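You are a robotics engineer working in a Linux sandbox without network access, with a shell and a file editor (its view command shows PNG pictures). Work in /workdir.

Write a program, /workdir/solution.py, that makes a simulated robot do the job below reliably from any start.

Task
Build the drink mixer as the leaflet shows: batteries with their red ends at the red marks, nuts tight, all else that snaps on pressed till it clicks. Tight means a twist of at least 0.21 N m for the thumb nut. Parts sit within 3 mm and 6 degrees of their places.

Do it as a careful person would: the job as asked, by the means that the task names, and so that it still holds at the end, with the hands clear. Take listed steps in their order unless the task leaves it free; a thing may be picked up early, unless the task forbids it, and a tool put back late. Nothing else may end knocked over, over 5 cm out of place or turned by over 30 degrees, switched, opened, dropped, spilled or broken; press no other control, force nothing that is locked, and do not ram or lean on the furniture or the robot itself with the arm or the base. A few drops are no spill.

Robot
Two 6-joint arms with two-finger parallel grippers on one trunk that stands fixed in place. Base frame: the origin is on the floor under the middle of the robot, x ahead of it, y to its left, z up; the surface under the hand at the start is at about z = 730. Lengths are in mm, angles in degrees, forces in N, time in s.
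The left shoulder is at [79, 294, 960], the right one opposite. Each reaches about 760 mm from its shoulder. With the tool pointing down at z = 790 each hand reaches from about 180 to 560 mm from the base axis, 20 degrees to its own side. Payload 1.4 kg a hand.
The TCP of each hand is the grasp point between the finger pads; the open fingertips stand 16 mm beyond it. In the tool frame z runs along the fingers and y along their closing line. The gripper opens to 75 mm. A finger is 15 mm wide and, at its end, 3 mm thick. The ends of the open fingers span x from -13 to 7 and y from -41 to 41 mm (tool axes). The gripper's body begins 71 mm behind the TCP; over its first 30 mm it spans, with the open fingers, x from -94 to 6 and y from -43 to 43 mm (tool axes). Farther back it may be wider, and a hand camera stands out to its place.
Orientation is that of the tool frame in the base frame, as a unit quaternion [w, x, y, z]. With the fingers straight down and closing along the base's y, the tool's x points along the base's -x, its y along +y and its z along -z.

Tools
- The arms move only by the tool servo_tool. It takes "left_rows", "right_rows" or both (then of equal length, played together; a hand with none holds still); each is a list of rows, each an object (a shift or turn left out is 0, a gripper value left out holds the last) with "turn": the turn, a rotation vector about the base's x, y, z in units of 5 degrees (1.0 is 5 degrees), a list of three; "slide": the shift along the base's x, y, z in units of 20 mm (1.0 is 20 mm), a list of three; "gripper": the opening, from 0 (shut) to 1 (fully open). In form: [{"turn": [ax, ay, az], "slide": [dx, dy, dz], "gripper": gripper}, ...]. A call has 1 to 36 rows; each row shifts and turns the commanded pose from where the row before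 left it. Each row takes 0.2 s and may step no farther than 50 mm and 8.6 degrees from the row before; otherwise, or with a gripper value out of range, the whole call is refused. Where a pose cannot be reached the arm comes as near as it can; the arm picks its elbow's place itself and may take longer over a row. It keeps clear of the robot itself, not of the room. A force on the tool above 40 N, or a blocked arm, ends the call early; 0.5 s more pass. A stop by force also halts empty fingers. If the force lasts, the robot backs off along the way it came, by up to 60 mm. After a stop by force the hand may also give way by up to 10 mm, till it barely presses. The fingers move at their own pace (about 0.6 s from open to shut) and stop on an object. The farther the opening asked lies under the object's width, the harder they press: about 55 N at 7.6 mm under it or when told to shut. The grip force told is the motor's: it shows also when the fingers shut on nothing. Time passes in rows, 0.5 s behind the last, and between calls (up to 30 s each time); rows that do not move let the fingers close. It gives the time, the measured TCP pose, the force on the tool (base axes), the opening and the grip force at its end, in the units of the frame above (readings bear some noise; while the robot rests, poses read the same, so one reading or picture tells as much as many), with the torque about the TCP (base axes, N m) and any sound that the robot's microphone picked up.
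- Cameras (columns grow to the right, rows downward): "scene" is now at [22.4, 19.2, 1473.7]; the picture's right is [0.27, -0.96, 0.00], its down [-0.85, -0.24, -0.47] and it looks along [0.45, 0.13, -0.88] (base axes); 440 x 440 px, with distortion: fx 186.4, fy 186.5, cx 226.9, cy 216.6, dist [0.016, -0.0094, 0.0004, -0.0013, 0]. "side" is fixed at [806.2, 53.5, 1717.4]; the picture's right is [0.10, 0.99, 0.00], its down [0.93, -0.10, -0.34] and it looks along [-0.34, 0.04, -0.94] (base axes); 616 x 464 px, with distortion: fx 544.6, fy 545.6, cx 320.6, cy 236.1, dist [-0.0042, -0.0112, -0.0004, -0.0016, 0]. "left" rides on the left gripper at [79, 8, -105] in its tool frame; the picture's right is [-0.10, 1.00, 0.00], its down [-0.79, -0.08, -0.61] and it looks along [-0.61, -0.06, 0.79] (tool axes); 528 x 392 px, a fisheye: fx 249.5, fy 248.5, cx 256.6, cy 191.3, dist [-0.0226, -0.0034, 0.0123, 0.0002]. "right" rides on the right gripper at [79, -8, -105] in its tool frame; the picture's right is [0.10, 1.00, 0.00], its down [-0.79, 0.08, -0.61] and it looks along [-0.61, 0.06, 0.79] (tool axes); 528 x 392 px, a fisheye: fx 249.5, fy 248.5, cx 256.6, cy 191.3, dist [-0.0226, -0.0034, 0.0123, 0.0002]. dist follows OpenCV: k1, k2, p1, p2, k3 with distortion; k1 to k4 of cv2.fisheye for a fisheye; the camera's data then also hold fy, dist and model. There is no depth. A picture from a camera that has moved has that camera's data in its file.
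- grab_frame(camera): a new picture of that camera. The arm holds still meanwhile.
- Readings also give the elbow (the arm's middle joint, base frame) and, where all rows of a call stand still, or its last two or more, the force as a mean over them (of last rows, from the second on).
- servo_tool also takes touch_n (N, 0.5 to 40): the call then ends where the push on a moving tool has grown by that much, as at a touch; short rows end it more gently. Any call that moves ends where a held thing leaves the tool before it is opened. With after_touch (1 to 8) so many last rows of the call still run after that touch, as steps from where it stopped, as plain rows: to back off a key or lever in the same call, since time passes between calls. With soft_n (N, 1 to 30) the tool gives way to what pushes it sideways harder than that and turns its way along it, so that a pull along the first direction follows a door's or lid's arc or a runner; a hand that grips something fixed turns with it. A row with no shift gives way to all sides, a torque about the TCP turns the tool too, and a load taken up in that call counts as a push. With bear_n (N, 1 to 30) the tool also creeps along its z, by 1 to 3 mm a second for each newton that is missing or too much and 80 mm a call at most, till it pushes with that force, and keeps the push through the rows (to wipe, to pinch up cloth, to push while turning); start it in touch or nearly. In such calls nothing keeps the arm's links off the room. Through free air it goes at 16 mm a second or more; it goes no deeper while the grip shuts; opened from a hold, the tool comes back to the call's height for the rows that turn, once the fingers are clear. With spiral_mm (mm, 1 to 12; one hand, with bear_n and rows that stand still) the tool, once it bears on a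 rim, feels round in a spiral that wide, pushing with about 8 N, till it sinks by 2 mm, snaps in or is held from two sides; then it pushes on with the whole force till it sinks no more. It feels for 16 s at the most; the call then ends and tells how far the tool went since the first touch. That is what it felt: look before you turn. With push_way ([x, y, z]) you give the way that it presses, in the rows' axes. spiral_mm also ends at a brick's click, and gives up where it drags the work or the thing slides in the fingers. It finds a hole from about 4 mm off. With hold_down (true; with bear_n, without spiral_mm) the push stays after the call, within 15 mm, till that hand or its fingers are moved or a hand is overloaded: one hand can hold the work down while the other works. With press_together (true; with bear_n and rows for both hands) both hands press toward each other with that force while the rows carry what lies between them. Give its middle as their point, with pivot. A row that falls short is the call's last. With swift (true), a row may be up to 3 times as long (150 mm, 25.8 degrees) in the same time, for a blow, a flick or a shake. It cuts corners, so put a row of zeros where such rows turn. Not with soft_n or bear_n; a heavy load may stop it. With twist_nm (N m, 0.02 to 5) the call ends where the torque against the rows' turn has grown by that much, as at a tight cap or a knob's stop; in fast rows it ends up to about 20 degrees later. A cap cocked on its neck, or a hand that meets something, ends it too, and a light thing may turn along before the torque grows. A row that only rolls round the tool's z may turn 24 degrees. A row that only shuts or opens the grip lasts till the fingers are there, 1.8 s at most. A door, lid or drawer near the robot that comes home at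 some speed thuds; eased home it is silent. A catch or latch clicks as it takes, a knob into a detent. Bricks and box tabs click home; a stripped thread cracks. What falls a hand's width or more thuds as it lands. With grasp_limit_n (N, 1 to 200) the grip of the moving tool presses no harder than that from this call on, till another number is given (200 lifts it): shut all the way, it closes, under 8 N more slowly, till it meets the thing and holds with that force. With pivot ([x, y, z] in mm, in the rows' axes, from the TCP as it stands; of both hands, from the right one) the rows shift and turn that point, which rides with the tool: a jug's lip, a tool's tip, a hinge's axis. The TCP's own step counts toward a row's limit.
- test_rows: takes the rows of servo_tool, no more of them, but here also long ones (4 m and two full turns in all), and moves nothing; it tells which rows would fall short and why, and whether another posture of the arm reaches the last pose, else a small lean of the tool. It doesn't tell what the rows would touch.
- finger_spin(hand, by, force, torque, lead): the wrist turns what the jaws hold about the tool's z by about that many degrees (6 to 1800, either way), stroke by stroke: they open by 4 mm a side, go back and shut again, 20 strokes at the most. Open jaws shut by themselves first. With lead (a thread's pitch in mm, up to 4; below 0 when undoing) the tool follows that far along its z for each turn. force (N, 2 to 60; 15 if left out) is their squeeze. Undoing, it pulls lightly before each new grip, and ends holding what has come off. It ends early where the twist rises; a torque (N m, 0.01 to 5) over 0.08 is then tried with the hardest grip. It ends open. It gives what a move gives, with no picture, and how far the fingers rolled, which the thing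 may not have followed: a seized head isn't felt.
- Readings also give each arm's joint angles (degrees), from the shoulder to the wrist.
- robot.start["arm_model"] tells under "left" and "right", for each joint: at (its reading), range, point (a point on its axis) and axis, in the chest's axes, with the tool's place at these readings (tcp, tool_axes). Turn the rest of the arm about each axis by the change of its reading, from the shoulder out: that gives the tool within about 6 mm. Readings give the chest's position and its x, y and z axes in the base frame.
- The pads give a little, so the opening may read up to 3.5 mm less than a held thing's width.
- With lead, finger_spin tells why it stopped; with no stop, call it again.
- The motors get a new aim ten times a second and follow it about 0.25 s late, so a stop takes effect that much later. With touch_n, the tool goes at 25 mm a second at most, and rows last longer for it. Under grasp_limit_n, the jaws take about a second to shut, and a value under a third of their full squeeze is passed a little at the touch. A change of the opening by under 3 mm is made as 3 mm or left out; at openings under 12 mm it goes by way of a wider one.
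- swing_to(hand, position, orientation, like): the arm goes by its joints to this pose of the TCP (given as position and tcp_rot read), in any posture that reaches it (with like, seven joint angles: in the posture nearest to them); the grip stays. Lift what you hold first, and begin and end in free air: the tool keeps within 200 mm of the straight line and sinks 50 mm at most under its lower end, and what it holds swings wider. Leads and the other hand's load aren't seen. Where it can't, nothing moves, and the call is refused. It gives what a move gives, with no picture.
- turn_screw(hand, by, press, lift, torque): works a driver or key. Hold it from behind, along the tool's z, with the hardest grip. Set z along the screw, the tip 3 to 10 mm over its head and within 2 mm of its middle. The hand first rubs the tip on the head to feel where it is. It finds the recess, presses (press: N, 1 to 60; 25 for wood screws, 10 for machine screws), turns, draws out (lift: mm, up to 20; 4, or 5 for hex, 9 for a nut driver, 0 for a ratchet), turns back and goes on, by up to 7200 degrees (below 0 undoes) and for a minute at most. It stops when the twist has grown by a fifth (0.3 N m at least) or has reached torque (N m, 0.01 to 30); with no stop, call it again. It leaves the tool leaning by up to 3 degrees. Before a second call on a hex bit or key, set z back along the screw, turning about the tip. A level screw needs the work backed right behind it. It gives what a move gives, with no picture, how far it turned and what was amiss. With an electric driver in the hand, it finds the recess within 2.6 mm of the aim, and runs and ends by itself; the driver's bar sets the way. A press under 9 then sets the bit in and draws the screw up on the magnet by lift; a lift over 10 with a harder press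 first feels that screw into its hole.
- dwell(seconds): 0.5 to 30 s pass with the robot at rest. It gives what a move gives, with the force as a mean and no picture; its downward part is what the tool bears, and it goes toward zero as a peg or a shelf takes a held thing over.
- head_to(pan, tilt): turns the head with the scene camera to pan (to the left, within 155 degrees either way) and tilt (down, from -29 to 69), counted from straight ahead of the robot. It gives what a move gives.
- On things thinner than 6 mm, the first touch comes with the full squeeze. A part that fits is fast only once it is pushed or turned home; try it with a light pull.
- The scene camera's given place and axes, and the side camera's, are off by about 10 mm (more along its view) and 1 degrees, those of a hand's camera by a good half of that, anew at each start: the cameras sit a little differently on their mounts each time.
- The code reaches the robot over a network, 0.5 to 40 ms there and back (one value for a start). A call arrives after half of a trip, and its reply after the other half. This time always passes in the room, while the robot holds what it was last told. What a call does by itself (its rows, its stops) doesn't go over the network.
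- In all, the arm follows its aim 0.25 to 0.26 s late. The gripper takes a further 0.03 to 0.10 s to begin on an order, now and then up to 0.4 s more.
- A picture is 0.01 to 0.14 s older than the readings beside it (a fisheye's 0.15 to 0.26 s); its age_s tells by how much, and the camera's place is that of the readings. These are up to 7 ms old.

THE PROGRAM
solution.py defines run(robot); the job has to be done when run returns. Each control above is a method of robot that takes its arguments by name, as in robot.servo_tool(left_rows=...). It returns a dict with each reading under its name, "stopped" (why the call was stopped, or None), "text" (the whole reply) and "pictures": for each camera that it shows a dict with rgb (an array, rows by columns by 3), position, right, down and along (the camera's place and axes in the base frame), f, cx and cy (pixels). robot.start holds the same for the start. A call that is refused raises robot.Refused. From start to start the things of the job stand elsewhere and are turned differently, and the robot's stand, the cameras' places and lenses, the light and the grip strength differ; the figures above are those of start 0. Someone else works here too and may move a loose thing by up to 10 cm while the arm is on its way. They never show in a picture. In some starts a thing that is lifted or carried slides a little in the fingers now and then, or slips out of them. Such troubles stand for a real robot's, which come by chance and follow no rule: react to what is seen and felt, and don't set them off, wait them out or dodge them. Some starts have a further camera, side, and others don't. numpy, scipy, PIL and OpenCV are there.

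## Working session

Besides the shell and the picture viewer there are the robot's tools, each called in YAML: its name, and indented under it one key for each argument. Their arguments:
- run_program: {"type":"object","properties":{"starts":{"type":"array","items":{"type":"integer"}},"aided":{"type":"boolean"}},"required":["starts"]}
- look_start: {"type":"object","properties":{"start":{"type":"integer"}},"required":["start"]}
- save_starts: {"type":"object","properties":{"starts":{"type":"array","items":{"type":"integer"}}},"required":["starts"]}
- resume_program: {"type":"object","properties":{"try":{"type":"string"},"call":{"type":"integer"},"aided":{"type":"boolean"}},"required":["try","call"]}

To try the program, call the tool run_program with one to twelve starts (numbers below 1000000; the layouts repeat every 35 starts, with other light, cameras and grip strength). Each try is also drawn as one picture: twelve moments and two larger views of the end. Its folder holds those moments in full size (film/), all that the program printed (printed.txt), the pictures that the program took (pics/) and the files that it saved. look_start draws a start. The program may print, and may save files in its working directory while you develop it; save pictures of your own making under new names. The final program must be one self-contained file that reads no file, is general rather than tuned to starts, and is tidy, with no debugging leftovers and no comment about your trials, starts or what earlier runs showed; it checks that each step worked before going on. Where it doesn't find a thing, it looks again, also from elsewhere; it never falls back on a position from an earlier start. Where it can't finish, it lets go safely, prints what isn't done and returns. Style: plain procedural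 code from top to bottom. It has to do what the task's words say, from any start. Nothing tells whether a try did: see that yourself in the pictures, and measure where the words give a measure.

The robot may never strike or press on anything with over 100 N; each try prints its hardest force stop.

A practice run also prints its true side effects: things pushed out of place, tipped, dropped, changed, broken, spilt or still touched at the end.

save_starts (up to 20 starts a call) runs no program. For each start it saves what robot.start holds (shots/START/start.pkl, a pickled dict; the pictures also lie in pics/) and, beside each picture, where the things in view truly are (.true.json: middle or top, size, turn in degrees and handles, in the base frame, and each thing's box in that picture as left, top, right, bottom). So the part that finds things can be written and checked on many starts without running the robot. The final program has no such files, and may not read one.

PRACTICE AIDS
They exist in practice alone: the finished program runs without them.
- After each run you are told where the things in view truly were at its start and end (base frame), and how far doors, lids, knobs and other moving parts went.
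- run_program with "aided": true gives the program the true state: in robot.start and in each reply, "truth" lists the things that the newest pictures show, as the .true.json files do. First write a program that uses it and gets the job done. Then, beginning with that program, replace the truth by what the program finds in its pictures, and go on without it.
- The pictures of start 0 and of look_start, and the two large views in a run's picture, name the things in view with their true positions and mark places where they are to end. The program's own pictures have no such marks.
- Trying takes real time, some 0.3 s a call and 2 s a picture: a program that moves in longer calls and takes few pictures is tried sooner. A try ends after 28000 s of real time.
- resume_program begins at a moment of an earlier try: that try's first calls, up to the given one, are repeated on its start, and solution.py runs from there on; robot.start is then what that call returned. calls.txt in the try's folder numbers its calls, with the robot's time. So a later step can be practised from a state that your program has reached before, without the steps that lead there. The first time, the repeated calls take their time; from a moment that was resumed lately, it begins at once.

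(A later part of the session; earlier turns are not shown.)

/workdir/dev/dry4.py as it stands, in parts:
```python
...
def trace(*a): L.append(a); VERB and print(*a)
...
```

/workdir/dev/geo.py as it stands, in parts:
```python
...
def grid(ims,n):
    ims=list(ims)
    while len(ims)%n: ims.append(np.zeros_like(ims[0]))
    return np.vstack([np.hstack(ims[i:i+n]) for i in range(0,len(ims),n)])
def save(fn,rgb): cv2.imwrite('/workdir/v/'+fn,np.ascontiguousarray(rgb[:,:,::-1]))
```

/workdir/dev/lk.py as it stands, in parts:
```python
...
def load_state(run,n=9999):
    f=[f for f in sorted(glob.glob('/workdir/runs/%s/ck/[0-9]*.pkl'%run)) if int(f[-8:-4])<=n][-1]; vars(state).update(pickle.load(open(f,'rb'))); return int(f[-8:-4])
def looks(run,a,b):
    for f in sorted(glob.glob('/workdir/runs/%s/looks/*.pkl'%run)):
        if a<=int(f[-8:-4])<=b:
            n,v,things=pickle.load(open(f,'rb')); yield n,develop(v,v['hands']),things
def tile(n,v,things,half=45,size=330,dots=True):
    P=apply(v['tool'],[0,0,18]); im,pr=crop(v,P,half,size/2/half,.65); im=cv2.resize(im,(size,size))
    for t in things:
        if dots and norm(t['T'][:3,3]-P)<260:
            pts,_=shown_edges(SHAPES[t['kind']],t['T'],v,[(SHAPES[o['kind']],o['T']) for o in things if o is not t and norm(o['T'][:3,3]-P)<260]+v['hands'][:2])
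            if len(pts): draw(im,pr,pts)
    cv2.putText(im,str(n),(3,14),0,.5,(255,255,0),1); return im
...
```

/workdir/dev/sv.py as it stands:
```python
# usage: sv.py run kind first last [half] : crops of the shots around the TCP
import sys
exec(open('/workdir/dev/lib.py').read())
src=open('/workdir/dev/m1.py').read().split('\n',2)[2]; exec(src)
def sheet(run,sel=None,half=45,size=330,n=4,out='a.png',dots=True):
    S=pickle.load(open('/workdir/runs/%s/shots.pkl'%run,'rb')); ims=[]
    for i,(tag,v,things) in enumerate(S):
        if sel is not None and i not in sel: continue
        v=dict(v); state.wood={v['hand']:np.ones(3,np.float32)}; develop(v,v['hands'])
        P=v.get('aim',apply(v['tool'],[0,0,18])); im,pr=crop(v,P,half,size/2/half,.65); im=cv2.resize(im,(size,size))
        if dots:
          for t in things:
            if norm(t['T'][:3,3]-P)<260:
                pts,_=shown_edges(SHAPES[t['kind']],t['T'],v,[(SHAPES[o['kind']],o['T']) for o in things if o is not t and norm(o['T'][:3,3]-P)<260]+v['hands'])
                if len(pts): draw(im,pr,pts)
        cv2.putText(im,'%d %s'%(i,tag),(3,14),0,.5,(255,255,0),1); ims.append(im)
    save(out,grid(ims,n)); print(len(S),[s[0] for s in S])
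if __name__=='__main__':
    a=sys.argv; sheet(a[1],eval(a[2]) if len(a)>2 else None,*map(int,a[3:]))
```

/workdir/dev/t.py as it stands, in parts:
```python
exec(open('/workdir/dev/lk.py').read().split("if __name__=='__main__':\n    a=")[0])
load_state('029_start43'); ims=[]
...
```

```bash
cd /workdir && cat src/80_planning.py dev/lk.py
```

```text
# ---------------------------------------------------------------- choosing what to do

COMFORT = 34
NUISANCE = {"whisk": 40, "beaker": 25, "sleeve": 1000, "tray": 1000, "peg": 1000}


def movable():
    return [thing for thing in loose() if thing["kind"] != "sleeve"]


def suspects(place, things):
    """Groups of the things near a place that may be what hinders the hand, the smallest first."""
    near = sorted(things, key=lambda thing: norm(thing["T"][:2, 3] - place[:2]))
    return [[]] + [[thing] for thing in near[:6]] + [near[:count] for count in (2, 4, 8) if count <= len(near)]


def free_seats(kind):
    return [seat for seat in LEAFLET[kind].seats if not any(norm(part["seat"][:2, 3] - seat[:2, 3]) < 9 for part in mounted(kind))]


def merit(kind, way, *eases):
    """A chain of moves is about as good as its tightest one; a hold that has failed counts less."""
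    return min(eases) + 0.4 * np.mean(eases) - 7 * state.failed.count((kind, way))


def best_ways(ways, count):
    """The easiest few ways of each hand."""
    return [way for hand in SIDE for way in sorted((way for way in ways if way[0] == hand), key=ways.get, reverse=True)[:count]]


def free_spots(thing, base, keep_free):
    """Poses on the bare table with room for this part, the roomy and near ones first; tall parts keep away from the base."""
    kind = thing["kind"]
    free = state.bare & (state.clutter <= TABLE) & ~keep_free
    for other in all_but(thing):
        free &= ~footprint(other, 0)
    distance = cv2.distanceTransform(free.astype(np.uint8), cv2.DIST_L2, 5) * CELL
    rest = pose([0, 0, 7], LYING) if kind == "battery" else pose()
    yaws = range(0, 360, 45) if kind == "battery" else range(0, 180, 45) if kind in OBLONG else [0]
    spots = [yawed(yaw, place) @ rest for place in lattice(range(230, 530, 35), range(-455, 456, 35), [TABLE]) for yaw in yaws]
    rooms = [distance[cells(apply(T, LOADS[kind]))].min() for T in spots]
    busy = apply(base, lattice((-86, -4, 104), [0], [0]))
    costs = [0.05 * norm(T[:3, 3] - thing["T"][:3, 3]) + 0.05 * norm(T[:2, 3] - [340, 0]) - min(space, 40)
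             + 0.006 * MIDDLES[kind][2] * max(0, 210 - norm(busy - T[:3, 3]).min()) for T, space in zip(spots, rooms)]
    return [spots[k] for k in np.argsort(costs) if rooms[k] > 14]


def plan_move(thing, picks, base, keep_free):
    """The best way to a spot from which the part can later go to its seat: merit, way, and the spot as it is put there."""
    kind, maps = thing["kind"], room(thing)
    later, at_seat = {}, room(the_base(), *movable(), thing, also=[{"kind": "base", "T": base}])
    for seat in free_seats(kind):
        for way, result in ways_to(kind, base @ seat, at_seat, seat=True).items():
            later[way] = max(result, later.get(way, result))
    best = (-99, None, None)
    for tried, T in enumerate(free_spots(thing, base, keep_free)):
        if best[0] > min(1.4 * best_ease(later), 1.4 * best_ease(picks) + 5, 45) - tried / 8:
            break
        puts = ways_to(kind, T, maps, best_ways(picks, 3))
        again = ways_to(kind, T, maps, best_ways(later, 4)) if puts else {}
        then = max((min(again[way][0], later[way][0]) for way in again), default=-20)
        for way, (ease_there, turn) in puts.items():
            score = merit(kind, way, min(picks[way][0], ease_there) + 5, then)
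            if score > best[0]:
                best = (score, way, T @ yawed(turn))
    return best


def plan_rake(thing, maps):
    """The best way to draw a part toward the robot with the fingertips: ease, hand, the tool's pose and the pull."""
    kind = thing["kind"]
    if kind in ("beaker", "sleeve", "whisk", "motor"):
        return None
    middle = apply(thing["T"], MIDDLES[kind])
    hand = min(SIDE, key=lambda hand: reach(hand, middle))
    heading, top = bearing(hand, middle), apply(grounded(kind, thing["T"]), SKINS[kind])[:, 2].max()
    toward = -rot([0, 0, heading])[:, 0]
    points = [np.r_[(middle + toward * near)[:2], TABLE + 6 if kind in ("dish", "bridge") else top - 3]
              for near in {"dish": (4, 12, 17), "bridge": (-4, 0)}.get(kind, (0, 3))]
    pulls = [rot([0, 0, turn]) @ toward * length for length in (90, 60, 35) for turn in (0, 30, -30, 60, -60)]
    pulls = [pull for pull in pulls if all(maps[2][footprint(thing, 0, shifted(thing["T"], pull * share))].max() < TABLE + 9 for share in (0.35, 0.7, 1))]
    picks = [max(0, best_ease(ways_to(kind, shifted(thing["T"], pull), maps))) for pull in pulls]
    pulls = [pulls[k] for k in np.argsort([-min(pick, 25) - 0.05 * pull @ toward for pick, pull in zip(picks, pulls)])]
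    options = []
    for tilt, roll, turn in lattice((35, 45, 52, 58, 63, 68), (0, 60, -60, 80, -80, 100, -100), (0, 12, -12)):
        R = pointing(heading + turn, tilt, roll)
        tips = np.vstack([TIP, TIP * [1, -1, 1]]) @ R.T
        lowest = tips[tips[:, 2] < tips[:, 2].min() + 1].mean(0)
        for rank, point in enumerate(points):
            T = pose(point - lowest, R)
            there = ease(hand, T, 0, maps, 30, True)
            pull = there >= 0 and next((pull for pull in pulls if min(ease(hand, shifted(T, pull * k), 0, maps, 30, True) for k in (0.5, 1)) >= 0), False)
            if pull is not False:
                options.append((there - 3 * rank + 0.1 * norm(pull), hand, T, pull))
    return max(options, key=lambda option: option[0], default=None)


def move_away(thing, base, keep_free, depth=0):
    """Puts a part where it is out of the way and handy; else draws it nearer, or first moves what hinders either."""
    kind, front = thing["kind"], shifted(thing["T"], [-100, 0, 0])
    groups = suspects(thing["T"][:3, 3] - [50, 0, 0], [other for other in movable() if other is not thing and depth < 2])
    for least in (14, None, 0):
        for hindering in groups:
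            maps = room(thing, *hindering)
            picks = {} if least is None else ways_to(kind, thing["T"], maps)
            drawing = least is None and plan_rake(thing, maps)
            if not drawing and not (picks and best_ease(picks) >= least):
                continue
            if hindering:
                return move_away(hindering[0], base, keep_free | footprint(thing, 70) | footprint(thing, 70, front), depth + 1)
            if drawing:
                trace("RAKE", kind, thing["T"][:2, 3], drawing[1], "tilt %d" % tilt_of(drawing[2] @ pose(R=DOWN)), drawing[3], "ease %d" % drawing[0])  #D
                return rake(drawing[1], thing, *drawing[2:])
            return relocate(thing, picks, *plan_move(thing, picks, base, keep_free)[1:])
    raise Trouble(f"the {kind} cannot be reached")


def relocate(thing, picks, way, T):
    if way is None:
        raise Trouble(f"no room to put the {thing['kind']} down")
    trace("MOVE", thing["kind"], thing["T"][:2, 3], "to", T[:2, 3], way, "tilt", HOLDS[thing["kind"]][way[1]]["tilt"], "ease %d" % picks[way][0])  #D
    state.failed.append((thing["kind"], way))
    pick(way[0], thing, way[1], picks[way][1])
    set_down(way[0], T)
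    state.failed.pop()
    thing["moves"] = thing.get("moves", 0) + 1


def strain(base):
    """How awkward it is to work on the base at this pose."""
    near, far = np.sort([[reach(hand, place) for place in apply(base, lattice((-86, -4, 104), [0], [0]))] for hand in SIDE], 0)
    return 0.5 * (near - 470).clip(0).sum() + 0.12 * (far - 540).clip(0).sum()


def best_ease(ways):
    return max(ways.values(), default=[-50])[0]


def cramp(base):
    """How much the things that stay where they are hinder the work low on the base at this pose."""
    maps = room(the_base(), *movable(), also=[{"kind": "base", "T": base}])
    return sum(3 * max(0, 26 - best_ease(ways_to(kind, base @ seat, maps, seat=True))) for kind in ("battery", "knob") for seat in LEAFLET[kind].seats[::3])


def sweep(goal):
    """The table that the base slides over on its way to this pose."""
    base = the_base()
    covered = footprint(base, 16, goal)
    for share in (0.2, 0.4, 0.6, 0.8):
        covered |= footprint(base, 8, between(base["T"], goal, share))
    return covered & ~footprint(base, 0)


def in_the_way(covered):
    return [thing for thing in state.things[1:] if covered[cells(apply(thing["T"], LOADS[thing["kind"]]))].any()]


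def drag_ways(goal, grips, maps):
    """Those of the grips that stay in reach and clear all the way to the goal."""
    for share in (1, 0.66, 0.33):
        there = ways_to("base", between(the_base()["T"], goal, share), maps, list(grips))
        grips = {way: min(grips[way], there[way]) for way in there}
    return grips


def plan_base():
    """Where the base is best worked on, if not where it stands."""
    base, maps = the_base(), room(the_base(), *movable())
    grips = ways_to("base", base["T"], room(*movable()))
    grips = {way: grips[way] for way in best_ways(grips, 8)}
    goals = [yawed(yaw_of(base["T"]) + turn, base["T"][:3, 3] + shift) for turn in (0, -12, 12, -24, 24)
             for shift in lattice(range(0, -261, -20), range(-120, 121, 20), [0])]
    costs = [strain(T) + 25 + 0.05 * norm(gap(base["T"], T)[0]) + 0.4 * norm(gap(base["T"], T)[1]) for T in goals]
    least, best = strain(base["T"]) + cramp(base["T"]), None
    for k in np.argsort(costs):
        if costs[k] >= least or not grips:
            break
        covered = sweep(goals[k])
        cost = costs[k] + sum(NUISANCE.get(thing["kind"], 15) for thing in in_the_way(covered))
        if cost < least and (covered & (state.clutter > TABLE + 40)).sum() < 40:
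            cost += 3 * max(0, 26 - best_ease(drag_ways(goals[k], grips, maps)))
            cost += cramp(goals[k]) if cost < least else 0
            if cost < least:
                least, best = cost, goals[k]
    trace("BASE", base["T"][:2, 3], "%.0f" % yaw_of(base["T"]), "strain %d" % strain(base["T"]), "cost %d" % least, best is not None and (best[:2, 3], int(yaw_of(best))))  #D
    return best


def place_base():
    """One move toward having the base where the hands reach all over it; what lies in its way is put aside first."""
    base = the_base()
    if "goal" not in base:
        base["goal"] = plan_base()
    if base["goal"] is None or norm(np.concatenate(gap(base["T"], base["goal"]))) < 20:
        return True
    covered, box = sweep(base["goal"]), apply(between(base["T"], base["goal"], 0.5), [-86, 0, 0])
    if in_the_way(covered):
        move_away(min(in_the_way(covered), key=lambda thing: thing["T"][0, 3]), base["goal"], covered)
        return False
    for least in (18, 0):
        for hindering in suspects(box - [60, 0, 0], movable()):
            ways = drag_ways(base["goal"], ways_to("base", base["T"], room(*hindering)), room(base, *hindering))
            if best_ease(ways) >= least:
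                if hindering:
                    move_away(hindering[0], base["goal"], covered | footprint(hindering[0], 70))
                else:
                    drag_base(*max(ways, key=lambda way: merit("base", way, ways[way][0])))
                return False
    return True


def clear_seats(kind):
    """Moves a loose part that keeps the hand from a seat. Tells whether there was one."""
    base = the_base()
    for seat in free_seats(kind):
        T = base["T"] @ seat
        now = best_ease(ways_to(kind, T, room(), seat=True))
        for hindering in suspects(T[:3, 3], [thing for thing in movable() if thing.get("moves", 0) < 2])[1:] if now < 24 else []:
            if best_ease(ways_to(kind, T, room(*hindering), seat=True)) > now + 5:
                move_away(max(hindering, key=lambda thing: MIDDLES[thing["kind"]][2]), base["T"], footprint(base, 70))
                return True
    return False


def fit_next(kind):
    """One move toward having all parts of this kind on the base. Tells whether they all are."""
    if not free_seats(kind):
        return True
    if not loose(kind):
        raise Trouble(f"no {kind} is to be seen")
    if clear_seats(kind):
        return False
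    base, nowhere, jobs, reachable = the_base()["T"], np.zeros(MAP_SIZE, bool), [], []
    for thing in loose(kind):
        maps = room(thing)
        picks = ways_to(kind, thing["T"], maps)
        reachable.append((best_ease(picks) - 10 * thing.get("moves", 0), thing))
        for seat in free_seats(kind):
            for way, (ease_there, turn) in ways_to(kind, base @ seat, maps, list(picks), True).items():
                jobs.append((merit(kind, way, picks[way][0], ease_there), thing, picks, way, seat, turn))
    score, thing, picks, way, seat, turn = max(jobs, key=lambda job: job[0], default=[-99] + [None] * 5)
    if thing is None or (best_ease(picks) < 14 and not thing.get("moves") and kind != "sleeve"):
        thing = thing or max(reachable, key=lambda pair: pair[0])[1]
        if thing.get("moves", 0) > 2:
            raise Trouble(f"the {kind} cannot be brought to its place")
        move_away(thing, base, nowhere)
        return False
    if score < COMFORT and thing.get("moves", 0) < 2:
        better, *move = plan_move(thing, picks, base, nowhere)
        if better > score + (16 if kind in ("sleeve", "whisk") else 4) + 6 * thing.get("moves", 0):
            relocate(thing, picks, *move)
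            return False
    trace("JOB", kind, thing["T"][:2, 3], seat[:2, 3], way, "tilt", HOLDS[kind][way[1]]["tilt"], picks[way][1], turn, "merit %d" % score)  #D
    state.failed.append((kind, way))
    pick(way[0], thing, way[1], picks[way][1])
    mount(way[0], thing, seat, turn)
    if "seat" in thing:
        state.failed.pop()
    return not free_seats(kind)


def fit_nuts():
    """One move toward having both nuts on and tight. Tells whether they are."""
    slack = [nut for nut in mounted("nut") if not nut.get("tight")]
    if slack:
        tighten(slack[0])
    else:
        fit_next("nut")
    return sum(bool(nut.get("tight")) for nut in mounted("nut")) == 2


def free_the_hands():
    """Puts down what is held, and takes the hand up."""
    hand, thing = state.hand, state.held
    if thing and (thing["kind"] == "base" or not is_holding(hand)):
        release(hand, 8)
    elif thing:
        back_out(hand)
        way = (hand, next(n for n, grip in enumerate(HOLDS[thing["kind"]]) if grip is thing["grip"]))
        _, way, T = plan_move(thing, {way: (30, 0)}, the_base()["T"], np.zeros(MAP_SIZE, bool))
        if way is None:
            raise Trouble(f"no room to put the {thing['kind']} down")
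        set_down(hand, T)
    for hand in SIDE:
        back_out(hand)


def persevere(step, *args):
    """Repeats a step till it is done; after any trouble the hands are freed and the table is looked over anew."""
    troubles, unsure = 0, not state.things
    for _ in range(30):
        try:
            if unsure:
                free_the_hands()
                take_stock(look_around())
                unsure = False
            checkpoint_now()  #D
            if step(*args):
                return True
        except (Trouble, state.robot.Refused) as trouble:
            print("Trouble:", trouble)
            trace_trouble(trouble)  #D
            troubles, unsure = troubles + 1, True
            if troubles > 6:
                break
    return False
# usage: lk.py RUN first last [half size ncol] : crops of the looks between these call numbers
exec(open('/workdir/dev/sv.py').read().split("def sheet")[0])
def load_state(run,n=9999):
    f=[f for f in sorted(glob.glob('/workdir/runs/%s/ck/[0-9]*.pkl'%run)) if int(f[-8:-4])<=n][-1]; vars(state).update(pickle.load(open(f,'rb'))); return int(f[-8:-4])
def looks(run,a,b):
    for f in sorted(glob.glob('/workdir/runs/%s/looks/*.pkl'%run)):
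        if a<=int(f[-8:-4])<=b:
            n,v,things=pickle.load(open(f,'rb')); yield n,develop(v,v['hands']),things
def tile(n,v,things,half=45,size=330,dots=True):
    P=apply(v['tool'],[0,0,18]); im,pr=crop(v,P,half,size/2/half,.65); im=cv2.resize(im,(size,size))
    for t in things:
        if dots and norm(t['T'][:3,3]-P)<260:
            pts,_=shown_edges(SHAPES[t['kind']],t['T'],v,[(SHAPES[o['kind']],o['T']) for o in things if o is not t and norm(o['T'][:3,3]-P)<260]+v['hands'][:2])
            if len(pts): draw(im,pr,pts)
    cv2.putText(im,str(n),(3,14),0,.5,(255,255,0),1); return im
trace=print
if __name__=='__main__':
    a=sys.argv; run=a[1]; load_state(run); x=list(map(int,a[4:]))+[45,330,4][len(a)-4:]
    save('a.png',grid([tile(*l,x[0],x[1]) for l in looks(run,int(a[2]),int(a[3]))][:16],x[2]))
```

```bash
cd /workdir && cat > dev/t.sh <<'E'
#!/bin/bash
# t.sh RUN first last
awk -v a=$2 -v b=$3 '$1>=a && $1<=b' /workdir/runs/$1/trace.txt | grep -v found | cut -c1-${4:-140}
E
chmod +x dev/t.sh; dev/t.sh 029_start50 54 192; echo; dev/t.sh 029_start46 130 255
```

```text
54 CK 255s cpu 46s
54 BASE [456.4  75.1] -91 strain 13 cost 13 False
54 CK 257s cpu 46s
54 JOB battery [300.5 401.5] [-86.  14.] ('left', 6) tilt 22 0 0 merit 44
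61   fit battery [-0.1 -0.1  1. ] [ 0.5 -0.2 -0.7] m 0.59 c 0.45
65   fit battery [-0.4 -0.8  1.1] [-0.2  0.1 -0. ] m 0.56 c 0.33
68   fit battery [-0.1 -0.3  0.2] [-0.1  0.  -0.3] m 0.52 c 0.28
69   shut battery [-0.1 -0.  -0.3] [-0.1 -0.1  0.3] w 12.5
70   in hand [-0.8  0.4 -0.1] [-0.  -0.  -0.5] m 0.49
72   in hand [-0.   0.4  0. ] [-0.  -0.2 -0.2] m 0.50 0.38 0.19 0.21
75   in hand [-0.  -0.1  0. ] [0.  0.1 0. ] m 0.61 0.44 0.28 0.18
75   base [ 0.5 -1.   1. ] [-0.2 -0.1  0.1] m 0.58
79   in hand [-0.  -0.1 -0. ] [ 0. -0.  0.] m 0.65 0.42 0.31 0.28
79   base [0.1 0.3 0.1] [0.  0.1 0. ] m 0.56
86   touch (0, 0) -7.9 [-0.4 -0.3  8.6] [-0.2  0.1 -0.2] F[-2.8  0.1  0.1]
90   down 5.4 [0.1 1.2 5.4] [ 0.5 -0.1 -0. ] F[2.2 0.8 4.2]
91    ! heard: snap
91   press 9 [-0.9  0.2  0. ] [0.6 0.1 0. ] F[ 0.6 -0.7  6. ]
96   base [0.  0.1 0.5] [-0.  0. -0.] m 0.57
96   SITS battery [ 0.3 -0.1  0.3] [-0.  -0.2 -0.4] m 0.49 0.49 c 0.53
96 CK 291s cpu 49s
96 JOB battery [306.9 222.9] [-86. -42.] ('left', 4) tilt 0 0 10 merit 34
105   fit battery [0.9 0.1 0.1] [ 0.  -0.1  0.1] m 0.56 c 0.78
109   fit battery [ 0.   0.  -0.1] [ 0.  -0.1 -0.1] m 0.51 c 0.61
113   fit battery [-0.   0.2  0.1] [ 0.  -0.2  0.4] m 0.48 c 0.48
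114   shut battery [ 0.4 -0.1 -0.5] [ 0.1 -0.3 -0.3] w 12.9
115   in hand [0.4 0.5 0. ] [ 0.  -0.1 -0.5] m 0.37
117   in hand [-0.   0.2 -0.1] [-0.  -0.5 -0.3] m 0.45 0.43 0.15 0.14
120   in hand [-0.   0.1  0.1] [-0.   0.2 -0.2] m 0.43 0.37 0.14 0.20
120   base [-0.9 -0.2 -0. ] [ 0.1  0.  -0.1] m 0.57
123   in hand [-0.1  0.   0.1] [ 0.  -0.2 -0.2] m 0.47 0.42 0.21 0.23
123   base [ 0.1 -0.2  0.2] [-0.1 -0.   0. ] m 0.59
134   touch (0, 0) -6.3 [ 0.3  1.  10.2] [0.5 0.2 0.1] F[-0.8  0.   6.1]
134   down 10.2 [ 0.3  1.  10.2] [0.5 0.2 0.1] F[-0.8  0.   6.1]
138   in hand [ 0.3 -0.3  0.5] [0.  9.5 0.2] m 0.39 0.23 0.19 0.14
138   base [0.4 0.6 0.7] [ 0.  -0.1  0.1] m 0.60
143   in hand [ 0.1 -0.1  0.2] [0.  1.9 0.4] m 0.41 0.37 0.20 0.17
143   base [-0.4  0.1 -0.8] [ 0.1 -0.1 -0.1] m 0.54
150   touch (0, 0) 0.1 [-0.4  1.  16.6] [ 0.5 -0.   0.1] F[-1.1  0.9  5.2]
165   touch (-1.7, 0) -2.5 [-1.3  1.2 14. ] [ 0.7  0.1 -0. ] F[-2.9  0.8  5.6]
177   touch (1.7, 0) -6.5 [ 2.2  0.2 10. ] [ 0.1 -0.1 -0.1] F[ 0.8 -0.9  0.7]
182   down 3.8 [2.7 2.1 3.8] [0.1 0.1 0.1] F[-0.8  1.5  6.1]
183   press 9 [2.7 1.  3.3] [-0.3  0.1 -0.2] F[-0.5 -0.1  7.4]
184   press 13 [2.4 0.  2.5] [-0.7  0.4 -0.2] F[ 0.   0.9 12.7]
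185   press 17 [ 2.2 -0.3  1.7] [-1.   0.6 -0.5] F[ 2.   0.3 16.6]
186   press 21 [ 1.9 -1.6  0.3] [-1.3  1.1 -1.5] F[ 2.2  1.8 18.6]
187   press 25 [ 0.5 -3.8 -2.4] [-1.8  1.6 -2.6] F[ 1.9  0.  21. ]
188   press 29 [-0.  -5.9 -6. ] [-2.3  1.9 -2.9] F[ 1.7  0.2 25. ]
190 TROUBLE the battery does not go in @ fit_next mount

130   fit battery [-0.   0.3  0.3] [0.2 0.1 0.1] m 0.52 c 0.93
131   shut battery [ 0.4 -0.8 -0.1] [ 0.3  0.5 -0. ] w 12.8
132   in hand [0. 0. 0.] [-0.  -0.3 -0.1] m 0.57
134   in hand [-0.  -0.2  0.1] [ 0.  -0.1  0.1] m 0.71 0.68 0.20 0.18
137   in hand [-0.1 -0.2  0.1] [ 0. -0. -0.] m 0.64 0.62 0.22 0.21
137   base [-1.6  0.2 -0.7] [-0.1  0.3  0.2] m 0.59
145   in hand [-0.   0.   0.1] [-0.  0. -0.] m 0.63 0.61 0.27 0.24
145   base [0.4 0.9 0.1] [0.1 0.1 0.1] m 0.57
156   touch (0, 0) -6.4 [ 0.8  0.8 10.2] [-0.2 -0.1 -0.1] F[-0.4 -0.1  0.8]
162   down 3.6 [1.1 1.5 3.7] [ 0.4 -0.2  0.1] F[1.2 0.1 4.9]
163    ! heard: snap
163   press 9 [-0.   0.4 -1.2] [-0.1  0.2 -0. ] F[ 2.7 -0.6  9.5]
168   base [-0.3  0.1  0.3] [-0.   0.1  0. ] m 0.57
168   SITS battery [-0.2 -0.1  0.2] [-0.   0.5  0.5] m 0.48 0.48 c 1.01
168 CK 366s cpu 60s
168 JOB battery [282.5 -60.8] [-86. -42.] ('left', 4) tilt 0 0 10 merit 34
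174   fit battery [2.1 1.1 0.4] [ 0.  -0.1  0.4] m 0.62 c 0.73
177   fit battery [-0.2 -0.3  1.1] [-0.   0.  -0.3] m 0.55 c 0.41
185   fit battery [-0.1 -0.1 -0.3] [ 0.  -0.   0.2] m 0.51 c 0.39
187   shut battery [0.  0.2 0.7] [ 0.1 -0.1 -0.1] w 12.8
188   in hand [-0.1 -0.2  0. ] [-0.  -0.1  0.1] m 0.54
190   in hand [-0.   0.1  0.1] [ 0.  -0.2  0. ] m 0.55 0.35 0.23 0.20
193   in hand [-0.  -0.5 -0. ] [-0.   0.2  0.1] m 0.49 0.48 0.13 0.17
193   base [ 1.  -1.4 -0. ] [-0.1  0.1 -0.2] m 0.55
197   in hand [-0. -0. -0.] [-0.   0.1  0. ] m 0.49 0.36 0.17 0.22
197   base [ 0.1 -0.2  0.3] [-0.2  0.1 -0. ] m 0.54
204   touch (0, 0) -6.9 [0.2 0.4 9.7] [ 0.  -0.   0.2] F[ 0.   0.1 -0.4]
210   down 2.3 [-0.   0.6  2.3] [-0.1  0.2 -0. ] F[-2.5  0.7  5.4]
211   press 9 [ 0.4 -0.4 -0.2] [-0.5 -0.1  0.1] F[-0.1  0.2  7.6]
212   press 13 [ 0.2 -0.4 -1.1] [-0.8 -0.1 -0. ] F[ 1.  -1.3 13.4]
213   press 17 [ 0.9 -1.1 -1.7] [-1.2 -0.2 -0. ] F[ 1.5 -0.5 16.4]
214   press 21 [ 0.5 -1.3 -2.5] [-1.5 -0.3 -0. ] F[ 0.1 -0.6 21.5]
215   press 25 [-0.4 -2.7 -3.7] [-2.2 -0.   0.1] F[-0.6  0.1 24.6]
216   press 29 [-1.8 -4.6 -6.4] [-2.7  0.1  0.1] F[ 0.5 -1.1 27. ]
221   in hand [-0.   0.   0.2] [-0.  -0.2 -0. ] m 0.50 0.41 0.21 0.23
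221   base [-0.6 -0.5  0.7] [-0.1 -0.  -0.1] m 0.53
227   in hand [-0.  -0.   0.1] [-0.  -0.1  0. ] m 0.47 0.43 0.25 0.26
227   base [ 0.2  0.3 -0.2] [-0.   0.2 -0. ] m 0.52
238   touch (0, 0) -8.7 [-0.6 -0.8  7.8] [-0.3  0.1  0.1] F[-1.1  1.3 -0.1]
245   down 2.2 [-0.4  0.6  2.3] [ 0.5 -0.2 -0.1] F[-0.5 -0.6  6.5]
246   press 9 [0.2 0.3 0.4] [ 0.4 -0.4 -0.1] F[ 0.  -0.2  7.8]
247   press 13 [ 0.2 -0.3 -0.4] [ 0.3 -0.5 -0.1] F[ 0.9 -0.8 12.7]
248   press 17 [-0.  -0.6 -1.3] [ 0.3 -0.5  0. ] F[ 2.3 -0.9 16.6]
249   press 21 [ 0.1 -0.9 -1.8] [ 0.3 -0.6  0.2] F[-0.1 -0.9 21.2]
250   press 25 [-0.4 -2.9 -3.1] [-0.1 -0.6  0.1] F[ 0.2  0.7 24.5]
251   press 29 [-1.7 -4.4 -5.9] [-0.4 -0.3  0.1] F[ 2.3 -0.1 27.5]
253 TROUBLE the battery does not go in @ fit_next mount
```

```bash
cd /workdir && dev/t.sh 029_start39 300 415 | grep -v "in hand\| fit \| base " ; echo; dev/t.sh 029_start45 400 510| grep -v "in hand\| fit \| base "; python3 dev/lk.py 029_start46 193 230 50 440 4; cp v/a.png v/b.png; python3 dev/lk.py 029_start50 120 145 50 440 4; ls runs/029_start46
```

```text
301   touch (-1.7, 0) -1.7 [-2.5  0.6 14.8] [-0.   0.1  0.2] F[-1.7  0.8  1.1]
316   touch (1.7, 0) -2.0 [ 2.   0.3 14.5] [-0.1  0.1  0.3] F[0.1 0.4 3.5]
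327   touch (-3.4, 0) -2.0 [-3.5  0.4 14.5] [0.  0.  0.1] F[-0.7 -0.4  2.5]
339   touch (3.4, 0) -8.3 [ 2.9 -1.1  8.2] [-0.   0.  -0.1] F[ 1.2 -0.3 -0.5]
346   down 1.3 [ 3.4 -0.8  1.3] [ 0.3 -0.3 -0.1] F[-2.1  0.2  3. ]
347   press 9 [ 2.8 -2.4 -2.7] [-0.1 -0.2 -0.1] F[ 1.1 -0.9  7.4]
348   press 13 [ 2.3 -3.2 -4.4] [-0.1 -0.1 -0.1] F[ 1.4 -1.2 13.8]
349   press 17 [ 1.9 -4.4 -5.7] [-0.4  0.1 -0.2] F[ 0.1  0.2 16.5]
350   press 21 [ 1.2 -7.  -8.4] [-0.9  0.4 -0.2] F[ 1.5 -1.4 21.2]
351   press 25 [ 1.1 -7.7 -9.4] [-1.1  0.4 -0.3] F[ 3.2 -1.4 24.3]
352   press 29 [  0.4  -9.8 -14.7] [-1.6  0.8 -0.3] F[ 3.2 -2.  27.3]
372   touch (0, 0) -1.7 [ 0.6  0.2 14.8] [ 0.  -0.1 -0.2] F[-0.5  0.2  3.5]
387   touch (-1.7, 0) -1.8 [-2.1 -0.  14.7] [-0.2 -0.   0.2] F[-3.5  3.2  3.9]
401   touch (1.7, 0) -6.8 [3.  0.1 9.8] [ 0.2 -0.2 -0.2] F[-0.3 -0.4 -0.1]
405   down 3.0 [ 3.3 -0.4  3. ] [-0.2 -0.3  0.1] F[-1.7 -0.2  1.8]
406   press 9 [ 2.5 -1.4 -0.2] [-0.3  0.1 -0.1] F[ 0.8 -1.2  6.8]
407   press 13 [ 2.  -3.3 -3.4] [-0.6  0.5 -0.2] F[ 1.9 -1.2 10.1]
408   press 17 [ 1.8 -4.1 -4.8] [-0.7  0.5 -0.2] F[ 2.1 -1.  15.7]
409   press 21 [ 1.8 -4.9 -6.1] [-1.   0.6 -0.3] F[ 0.6 -0.8 18. ]
410   press 25 [ 0.8 -7.2 -8.5] [-1.4  1.  -0.3] F[ 1.   0.  22.1]
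411   press 29 [  0.5  -7.8 -10.2] [-1.5  1.  -0.4] F[ 3.2 -1.5 26.4]
413 TROUBLE the battery does not go in @ fit_next mount

408   touch (0, 0) -7.6 [0.2 0.4 8.9] [ 0.  -0.   0.2] F[0.8 0.5 0.1]
413    ! heard: snap
416   down -0.9 [ 0.2 -0.8 -0.9] [-0.3  0.   0. ] F[-3.7  3.5 12.7]
421   SITS battery [0.2 0.3 0.3] [ 0.  -0.3 -0.8] m 0.59 0.58 c 0.57
421 CK 769s cpu 156s
421 JOB battery [477.6 402.1] [-86. -42.] ('left', 4) tilt 0 0 10 merit 34
445   shut battery [ 0.6 -0.1 -0.1] [ 0.1  0.  -0. ] w 12.9
462   touch (0, 0) -6.4 [ 0.1  0.8 10.1] [-0.  -0.1  0.1] F[0.  0.1 0. ]
468   down 2.5 [-1.1  0.4  2.5] [0.  0.5 0.2] F[-2.5  0.6  6.6]
469   press 9 [-0.8 -1.4  1.6] [-0.3  0.   0.1] F[ 0.4 -0.5  8.2]
470   press 13 [-0.4 -1.9  0.3] [-0.5 -0.2 -0.1] F[ 2.1 -1.6 11.4]
471   press 17 [-0.4 -2.3 -0.5] [-0.6 -0.2 -0. ] F[ 2.4 -2.2 16.9]
472   press 21 [-0.4 -3.2 -1.3] [-0.7 -0.4 -0.1] F[ 0.6 -1.3 19.8]
473   press 25 [-1.8 -5.1 -2.9] [-1.2 -0.2 -0.2] F[ 1.8 -1.9 23.9]
474   press 29 [-2.5 -6.1 -4.4] [-1.4 -0.2 -0.3] F[ 1.3 -2.8 27.3]
495   touch (0, 0) -7.1 [-0.3  0.7  9.4] [ 0.1 -0.1  0.2] F[ 0.8  0.4 -0.2]
499   down 4.4 [-0.2 -0.4  4.4] [-0.2  0.1  0. ] F[-1.7  1.1  3.5]
500   press 9 [-0.4 -1.9  2.4] [-0.5 -0.  -0.1] F[ 0.8 -0.9  7.5]
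501   press 13 [ 0.1 -2.2  0.6] [-0.6 -0.3 -0.2] F[ 0.4 -0.6  9.8]
502   press 17 [-0.1 -2.6 -0.3] [-0.6 -0.4 -0.2] F[ 1.4 -0.9 14.5]
503   press 21 [-0.2 -3.3 -1. ] [-0.8 -0.4 -0.2] F[ 2.1 -2.6 17.6]
504   press 25 [-1.9 -5.1 -2.8] [-1.1 -0.2 -0.1] F[ 2.1 -2.6 21.8]
505   press 29 [-2.2 -6.2 -3.8] [-1.5 -0.3 -0.3] F[ 1.  -2.3 26.9]
507 TROUBLE the battery does not go in @ fit_next mount
calls.txt
ck
film
film.png
looks
pics
printed.txt
solution.py
trace.txt
```

View /workdir/v/b.png

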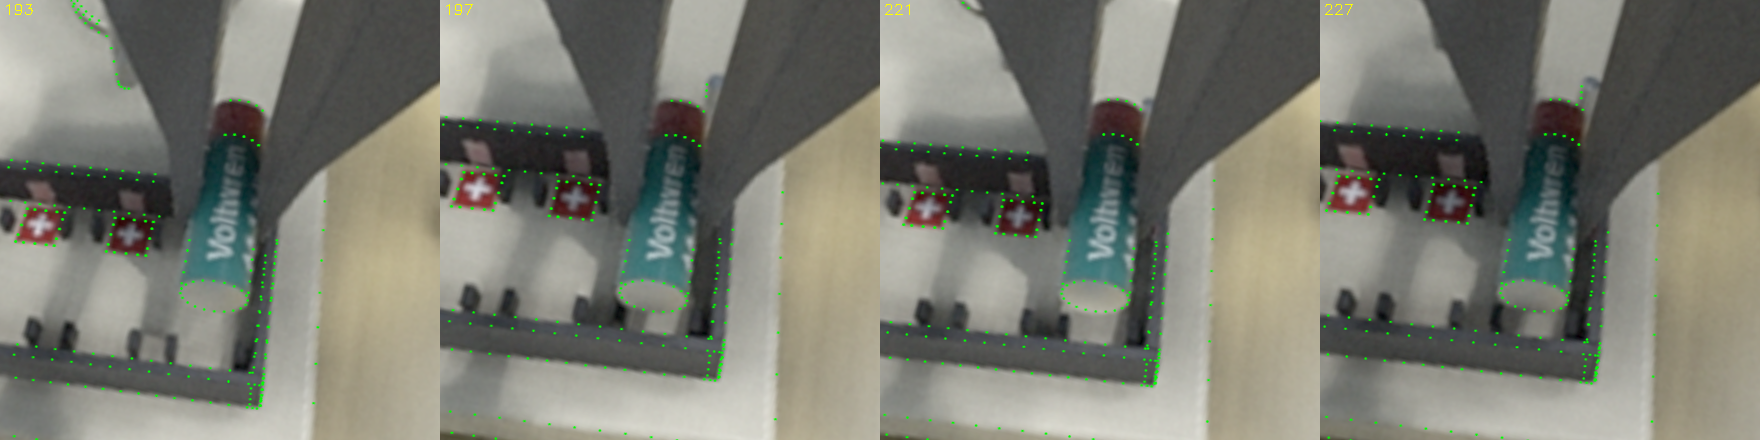

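```bash
cd /workdir && grep -h "JOB battery\|heard: snap\|TROUBLE" runs/029_start{38,39,44,45,46,48,50,53}/trace.txt | cut -c1-100 | awk '/JOB battery/{if(l)print l; l=$0; next} l{l=l" => "$3" "$4" "$5" "$6" "$7; print l; l=""}' | sed 's/JOB battery \[[^]]*\]//' 
```

```text
117  [-86.  14.] ('right', 6) tilt 22 0 0 merit 44 => heard: snap   
167  [-86. -42.] ('right', 14) tilt 0 0 0 merit 44 => heard: snap   
225  [-86.  42.] ('right', 14) tilt 0 0 0 merit 42 => heard: snap   
304  [-86. -14.] ('right', 6) tilt 22 0 0 merit 44 => heard: snap   
251  [-86.  14.] ('left', 6) tilt 22 0 0 merit 44 => the battery does not go
491  [-86. -42.] ('right', 15) tilt 10 0 0 merit 43 => heard: snap   
540  [-86.  14.] ('left', 7) tilt 32 0 0 merit 39 => the battery is not where
618  [-86.  14.] ('left', 6) tilt 22 0 0 merit 37 => heard: snap   
665  [-86. -14.] ('left', 6) tilt 22 0 0 merit 37 => heard: snap   
759  [-86.  42.] ('left', 6) tilt 22 0 0 merit 34 => heard: snap   
54  [-86. -42.] ('right', 14) tilt 0 0 0 merit 44 => heard: snap   
112  [-86.  14.] ('left', 6) tilt 22 0 0 merit 44 => heard: snap   
210  [-86. -14.] ('left', 6) tilt 22 0 0 merit 44 => heard: snap   
381  [-86.  42.] ('left', 6) tilt 22 0 0 merit 41 => heard: snap   
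191  [-86.  14.] ('left', 6) tilt 22 0 0 merit 44 => the fingers missed the battery
266  [-86. -42.] ('right', 16) tilt 22 0 0 merit 41 => the battery is not where
321  [-86.  14.] ('left', 7) tilt 32 0 0 merit 39 => heard: snap   
372  [-86. -14.] ('left', 7) tilt 32 0 0 merit 38 => heard: snap   
421  [-86. -42.] ('left', 4) tilt 0 0 10 merit 34 => the battery does not go
580  [-86.  42.] ('left', 7) tilt 32 0 0 merit 36 => heard: snap   
661  [-86. -42.] ('left', 7) tilt 32 0 0 merit 35 => heard: snap   
114  [-86.  42.] ('left', 14) tilt 0 0 0 merit 38 => heard: snap   
168  [-86. -42.] ('left', 4) tilt 0 0 10 merit 34 => the battery does not go
323  [-86.  14.] ('left', 6) tilt 22 0 0 merit 44 => heard: snap   
403  [-86. -14.] ('left', 6) tilt 22 0 0 merit 43 => heard: snap   
603  [-86. -42.] ('left', 6) tilt 22 0 0 merit 41 => heard: snap   
208  [-86.  42.] ('left', 14) tilt 0 0 0 merit 41 => heard: snap   
269  [-86.  14.] ('left', 6) tilt 22 0 0 merit 40 => heard: snap   
324  [-86. -42.] ('left', 14) tilt 0 0 0 merit 36 => heard: snap   
54  [-86.  14.] ('left', 6) tilt 22 0 0 merit 44 => heard: snap   
96  [-86. -42.] ('left', 4) tilt 0 0 10 merit 34 => the battery does not go
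262  [-86. -14.] ('left', 6) tilt 22 0 0 merit 44 => heard: snap   
392  [-86.  42.] ('left', 14) tilt 0 0 0 merit 43 => heard: snap   
611  [-86. -42.] ('left', 14) tilt 0 0 0 merit 43 => heard: snap   
54  [-86. -14.] ('left', 6) tilt 22 0 0 merit 44 => heard: snap   
133  [-86. -42.] ('left', 14) tilt 0 0 0 merit 36 => heard: snap   
197  [-86.  42.] ('left', 15) tilt 10 0 0 merit 34 => heard: snap   
298  [-86.  14.] ('left', 6) tilt 22 0 0 merit 44 => heard: snap   
```

```bash
cd /workdir && dev/t.sh 029_start39 251 300; dev/t.sh 029_start39 353 372;  python3 dev/lk.py 029_start39 262 372 50 440 4
```

```text
251   base [-4.   0.2 -6.6] [-0.5  8.3  0.8] m 0.41
251 CK 404s cpu 60s
251 CK 404s cpu 60s
251 JOB battery [464.6 175.6] [-86.  14.] ('left', 6) tilt 22 0 0 merit 44
254   fit battery [-2.3 -0.5 -0.4] [ 0.3 -0.1  1. ] m 0.48 c 0.45
258   fit battery [-1.1 -2.  -1.5] [ 1.8 -0.9 -0.2] m 0.47 c 0.38
266   fit battery [-0.1 -0.2 -0.1] [ 0.8 -0.4 -0.3] m 0.40 c 0.34
267   shut battery [-0.1  0.2 -0.1] [-0.1  0.8  0.2] w 12.9
268   in hand [0.9 0.2 0.1] [-0.   0.1 -0.7] m 0.35
270   in hand [-0.  -0.2  0.4] [0.  0.  0.1] m 0.33 0.28 0.08 0.14
273   in hand [-0. -0. -0.] [0.  0.1 0. ] m 0.30 0.24 0.20 0.27
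273   base [ 1.2 -0.1 -0.9] [-0.2  0.1  0.2] m 0.46
279   in hand [-0.  -0.4  0. ] [0.  0.3 0.1] m 0.29 0.27 0.18 0.21
279   base [0.  0.7 0.1] [ 0.1 -0.  -0. ] m 0.42
288   touch (0, 0) -2.3 [ 0.2  0.6 14.2] [-0.  -0.1  0.3] F[-2.8  2.   2.5]
358   in hand [-0.  -0.4  0.1] [0.  0.3 0.2] m 0.36 0.19 0.14 0.17
358   base [ 0.7 -0.2  1. ] [-0. -0. -0.] m 0.46
361   in hand [-0.   0.8 -0.2] [-0.   0.2 -0.3] m 0.29 0.26 0.08 0.16
361   base [-1.1 -0.2 -1.3] [ 0. -0. -0.] m 0.44
372   touch (0, 0) -1.7 [ 0.6  0.2 14.8] [ 0.  -0.1 -0.2] F[-0.5  0.2  3.5]
```

View /workdir/v/a.png

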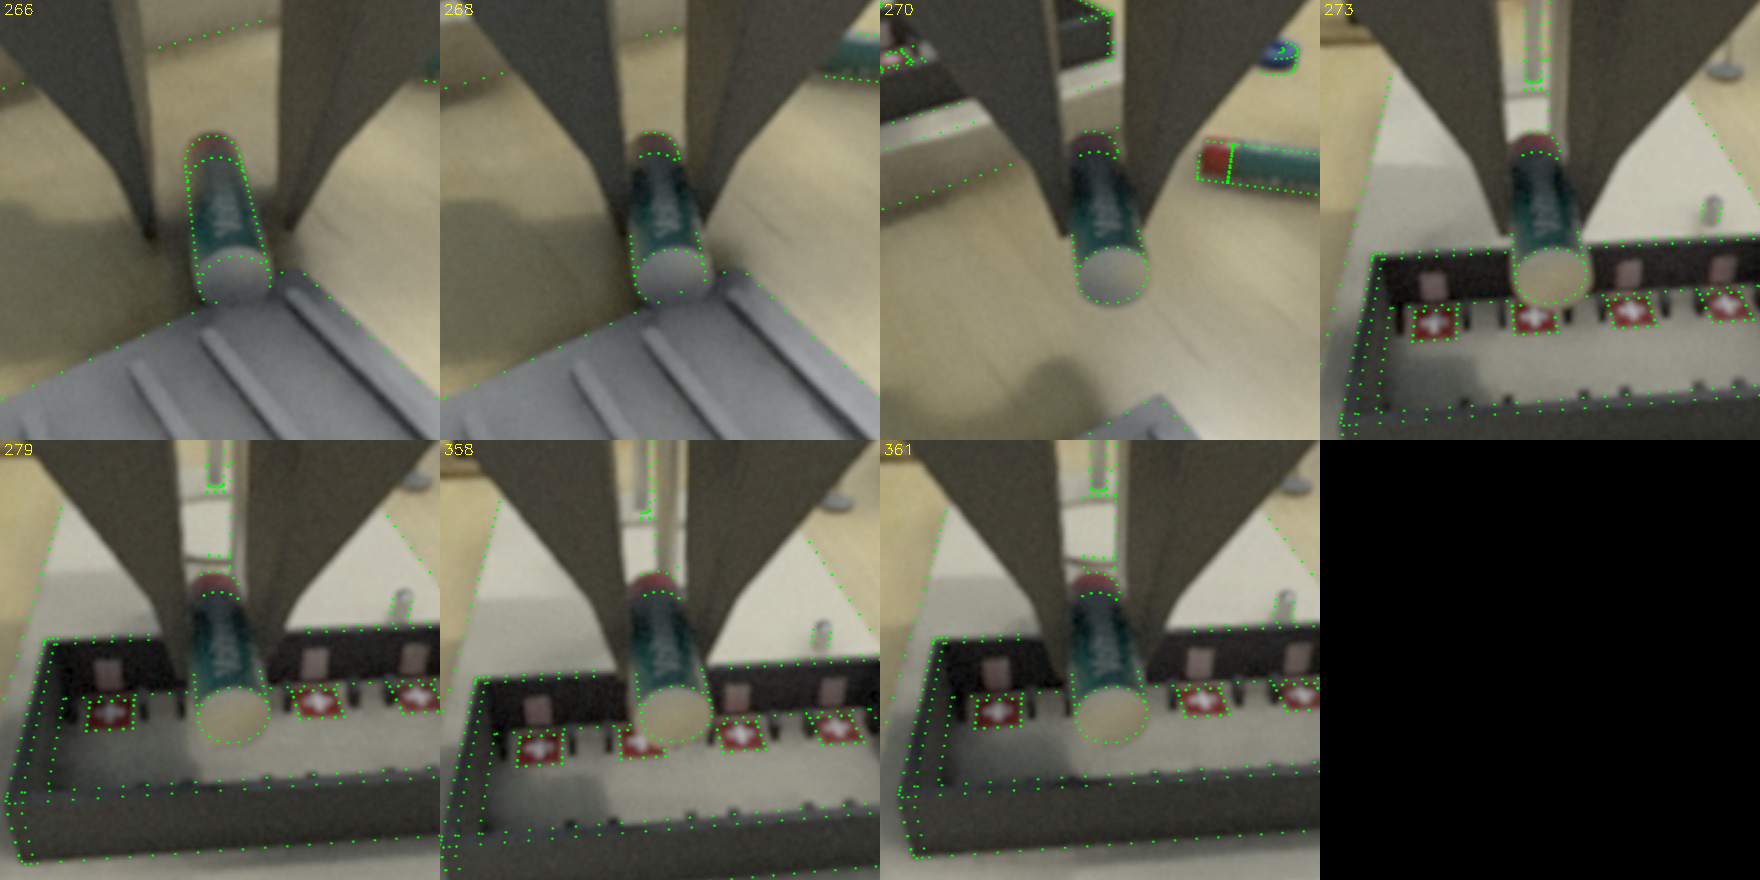

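```bash
cd /workdir && for s in 38 39 43 44 45 46 47 48 50 53; do grep -B2 "TROUBLE.*not where" runs/029_start$s/trace.txt | grep -v "^--" | sed "s/^/$s: /" | cut -c1-130; done | grep -A1 " fit " | grep -B1 TROUBLE | grep -v "^--" | paste - - | sed 's/TROUBLE the .* @//' | cut -c1-190
```

```text
39: 560   fit battery [-1.   0.8  0.9] [0.3 0.3 0.2] m 0.37 c 0.11	39: 560  fit_next pick grasp refit
39: 831   fit knob [-0.7 -1.   0. ] [-0.  0. -0.] m 0.10 c 0.00	39: 831  fit_next move_away rake refit
39: 914   fit knob [ 8.  -6.1  0.1] [-0.  0. -0.] m 0.09 c 0.00	39: 914  fit_next move_away rake refit
44: 281   fit battery [ 4.8  5.9 -0.2] [-0.   0.  -3.6] m 0.17 c 0.05	44: 281  fit_next move_away rake refit
44: 628   fit beaker [-3.4  0.7 -0.1] [-0.1 -0.1  0.2] m 0.61 c 0.00	44: 628  fit_next pick grasp refit
44: 751   fit beaker [-0.6 -0.2  0.1] [-0.  -0.1  0.1] m 0.49 c -0.08	44: 751  fit_next pick grasp refit
44: 815   fit beaker [-2.2  0.2  0.8] [ 0.1 -0.2 -0.2] m 0.47 c 0.00	44: 815  fit_next pick grasp refit
45: 269   fit battery [-1.9  5.  -0. ] [0.  0.  1.7] m 0.11 c 0.00	45: 269  fit_next pick grasp refit
45: 1383   fit nut [ 0.2  0.1 -0.1] [-0.  0. -0.] m 0.43 c 0.04	45: 1383  fit_nuts fit_next pick grasp refit
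46: 464   fit battery [-0.3  0.2  0.3] [-0.2  0.1 -0.6] m 0.43 c 0.13	46: 464  fit_next move_away relocate pick grasp refit
46: 551   fit battery [5.2 4.1 1.3] [ 0.2  0.2 -2.7] m 0.42 c 0.01	46: 551  fit_next move_away relocate set_down refit
46: 809   fit dish [-0.  -0.1 -0. ] [-0.2  0.2  0. ] m 0.45 c 0.09	46: 809  fit_next pick grasp refit
46: 1292   fit nut [ 0.   0.  -0.7] [-0. -0. -0.] m 0.24 c 0.07	46: 1292  fit_nuts fit_next pick grasp refit
47: 422   fit battery [-2.3 -7.2  0.1] [0.  0.  3.1] m 0.13 c -0.37	47: 422  fit_next move_away rake refit
47: 481   fit battery [ 0. -5.  0.] [0. 0. 0.] m 0.00 c -0.07	47: 481  fit_next move_away rake refit
47: 538   fit battery [-1.3  1.8 -0.3] [-0.  -0.  -0.7] m 0.64 c 0.00	47: 538  fit_next move_away rake refit
48: 443   fit battery [5.7 3.5 0.1] [ 0.   0.  -0.2] m 0.06 c 0.00	48: 443  fit_next move_away rake refit
48: 522   fit battery [3.4 0.5 0. ] [ 0.   0.  -1.4] m 0.06 c 0.00	48: 522  fit_next move_away rake refit
48: 597   fit battery [-4.4  6.1  0.1] [-0.  -0.   0.5] m 0.04 c 0.00	48: 597  fit_next move_away rake refit
48: 670   fit battery [-0.5 -1.8  0.1] [-0.  -0.   1.3] m 0.10 c 0.00	48: 670  fit_next move_away rake refit
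48: 742   fit battery [ 5.3 -1.2 -0.2] [0.  0.  0.1] m 0.03 c 0.00	48: 742  fit_next move_away rake refit
50: 463   fit battery [-0.   0.1  0.2] [ 0.   0.1 -0.1] m 0.63 c 0.00	50: 463  fit_next move_away relocate pick grasp refit
50: 844   fit dish [ 0.7  0.1 -0.8] [-0.2  0.1 -0.4] m 0.33 c 0.03	50: 844  fit_next pick grasp refit
53: 361   fit knob [-0.3 -0.1  0.2] [ 0.  0. -0.] m 0.49 c 0.00	53: 361  fit_next relocate pick grasp refit
```

```bash
cd /workdir && cat > dev/pk.py <<'E'
# usage: pk.py RUNPREFIX half size ncol start:call ... : one look each
exec(open('/workdir/dev/lk.py').read().split("if __name__")[0])
a=sys.argv; ims=[]
for x in a[5:]:
    s,n=x.split(':'); run='%s_start%s'%(a[1],s); load_state(run)
    for l in looks(run,int(n),int(n)):
        im=tile(*l,int(a[2]),int(a[3])); cv2.putText(im,'s'+s,(60,14),0,.5,(255,255,0),1); ims.append(im)
save('a.png',grid(ims,int(a[4])))
E
python3 dev/pk.py 029 60 330 5 39:560 44:628 44:751 45:269 45:1383 46:464 46:551 46:809 46:1292 50:463 50:844 53:361 47:538 47:422 48:443
```

```text
(no output)
```

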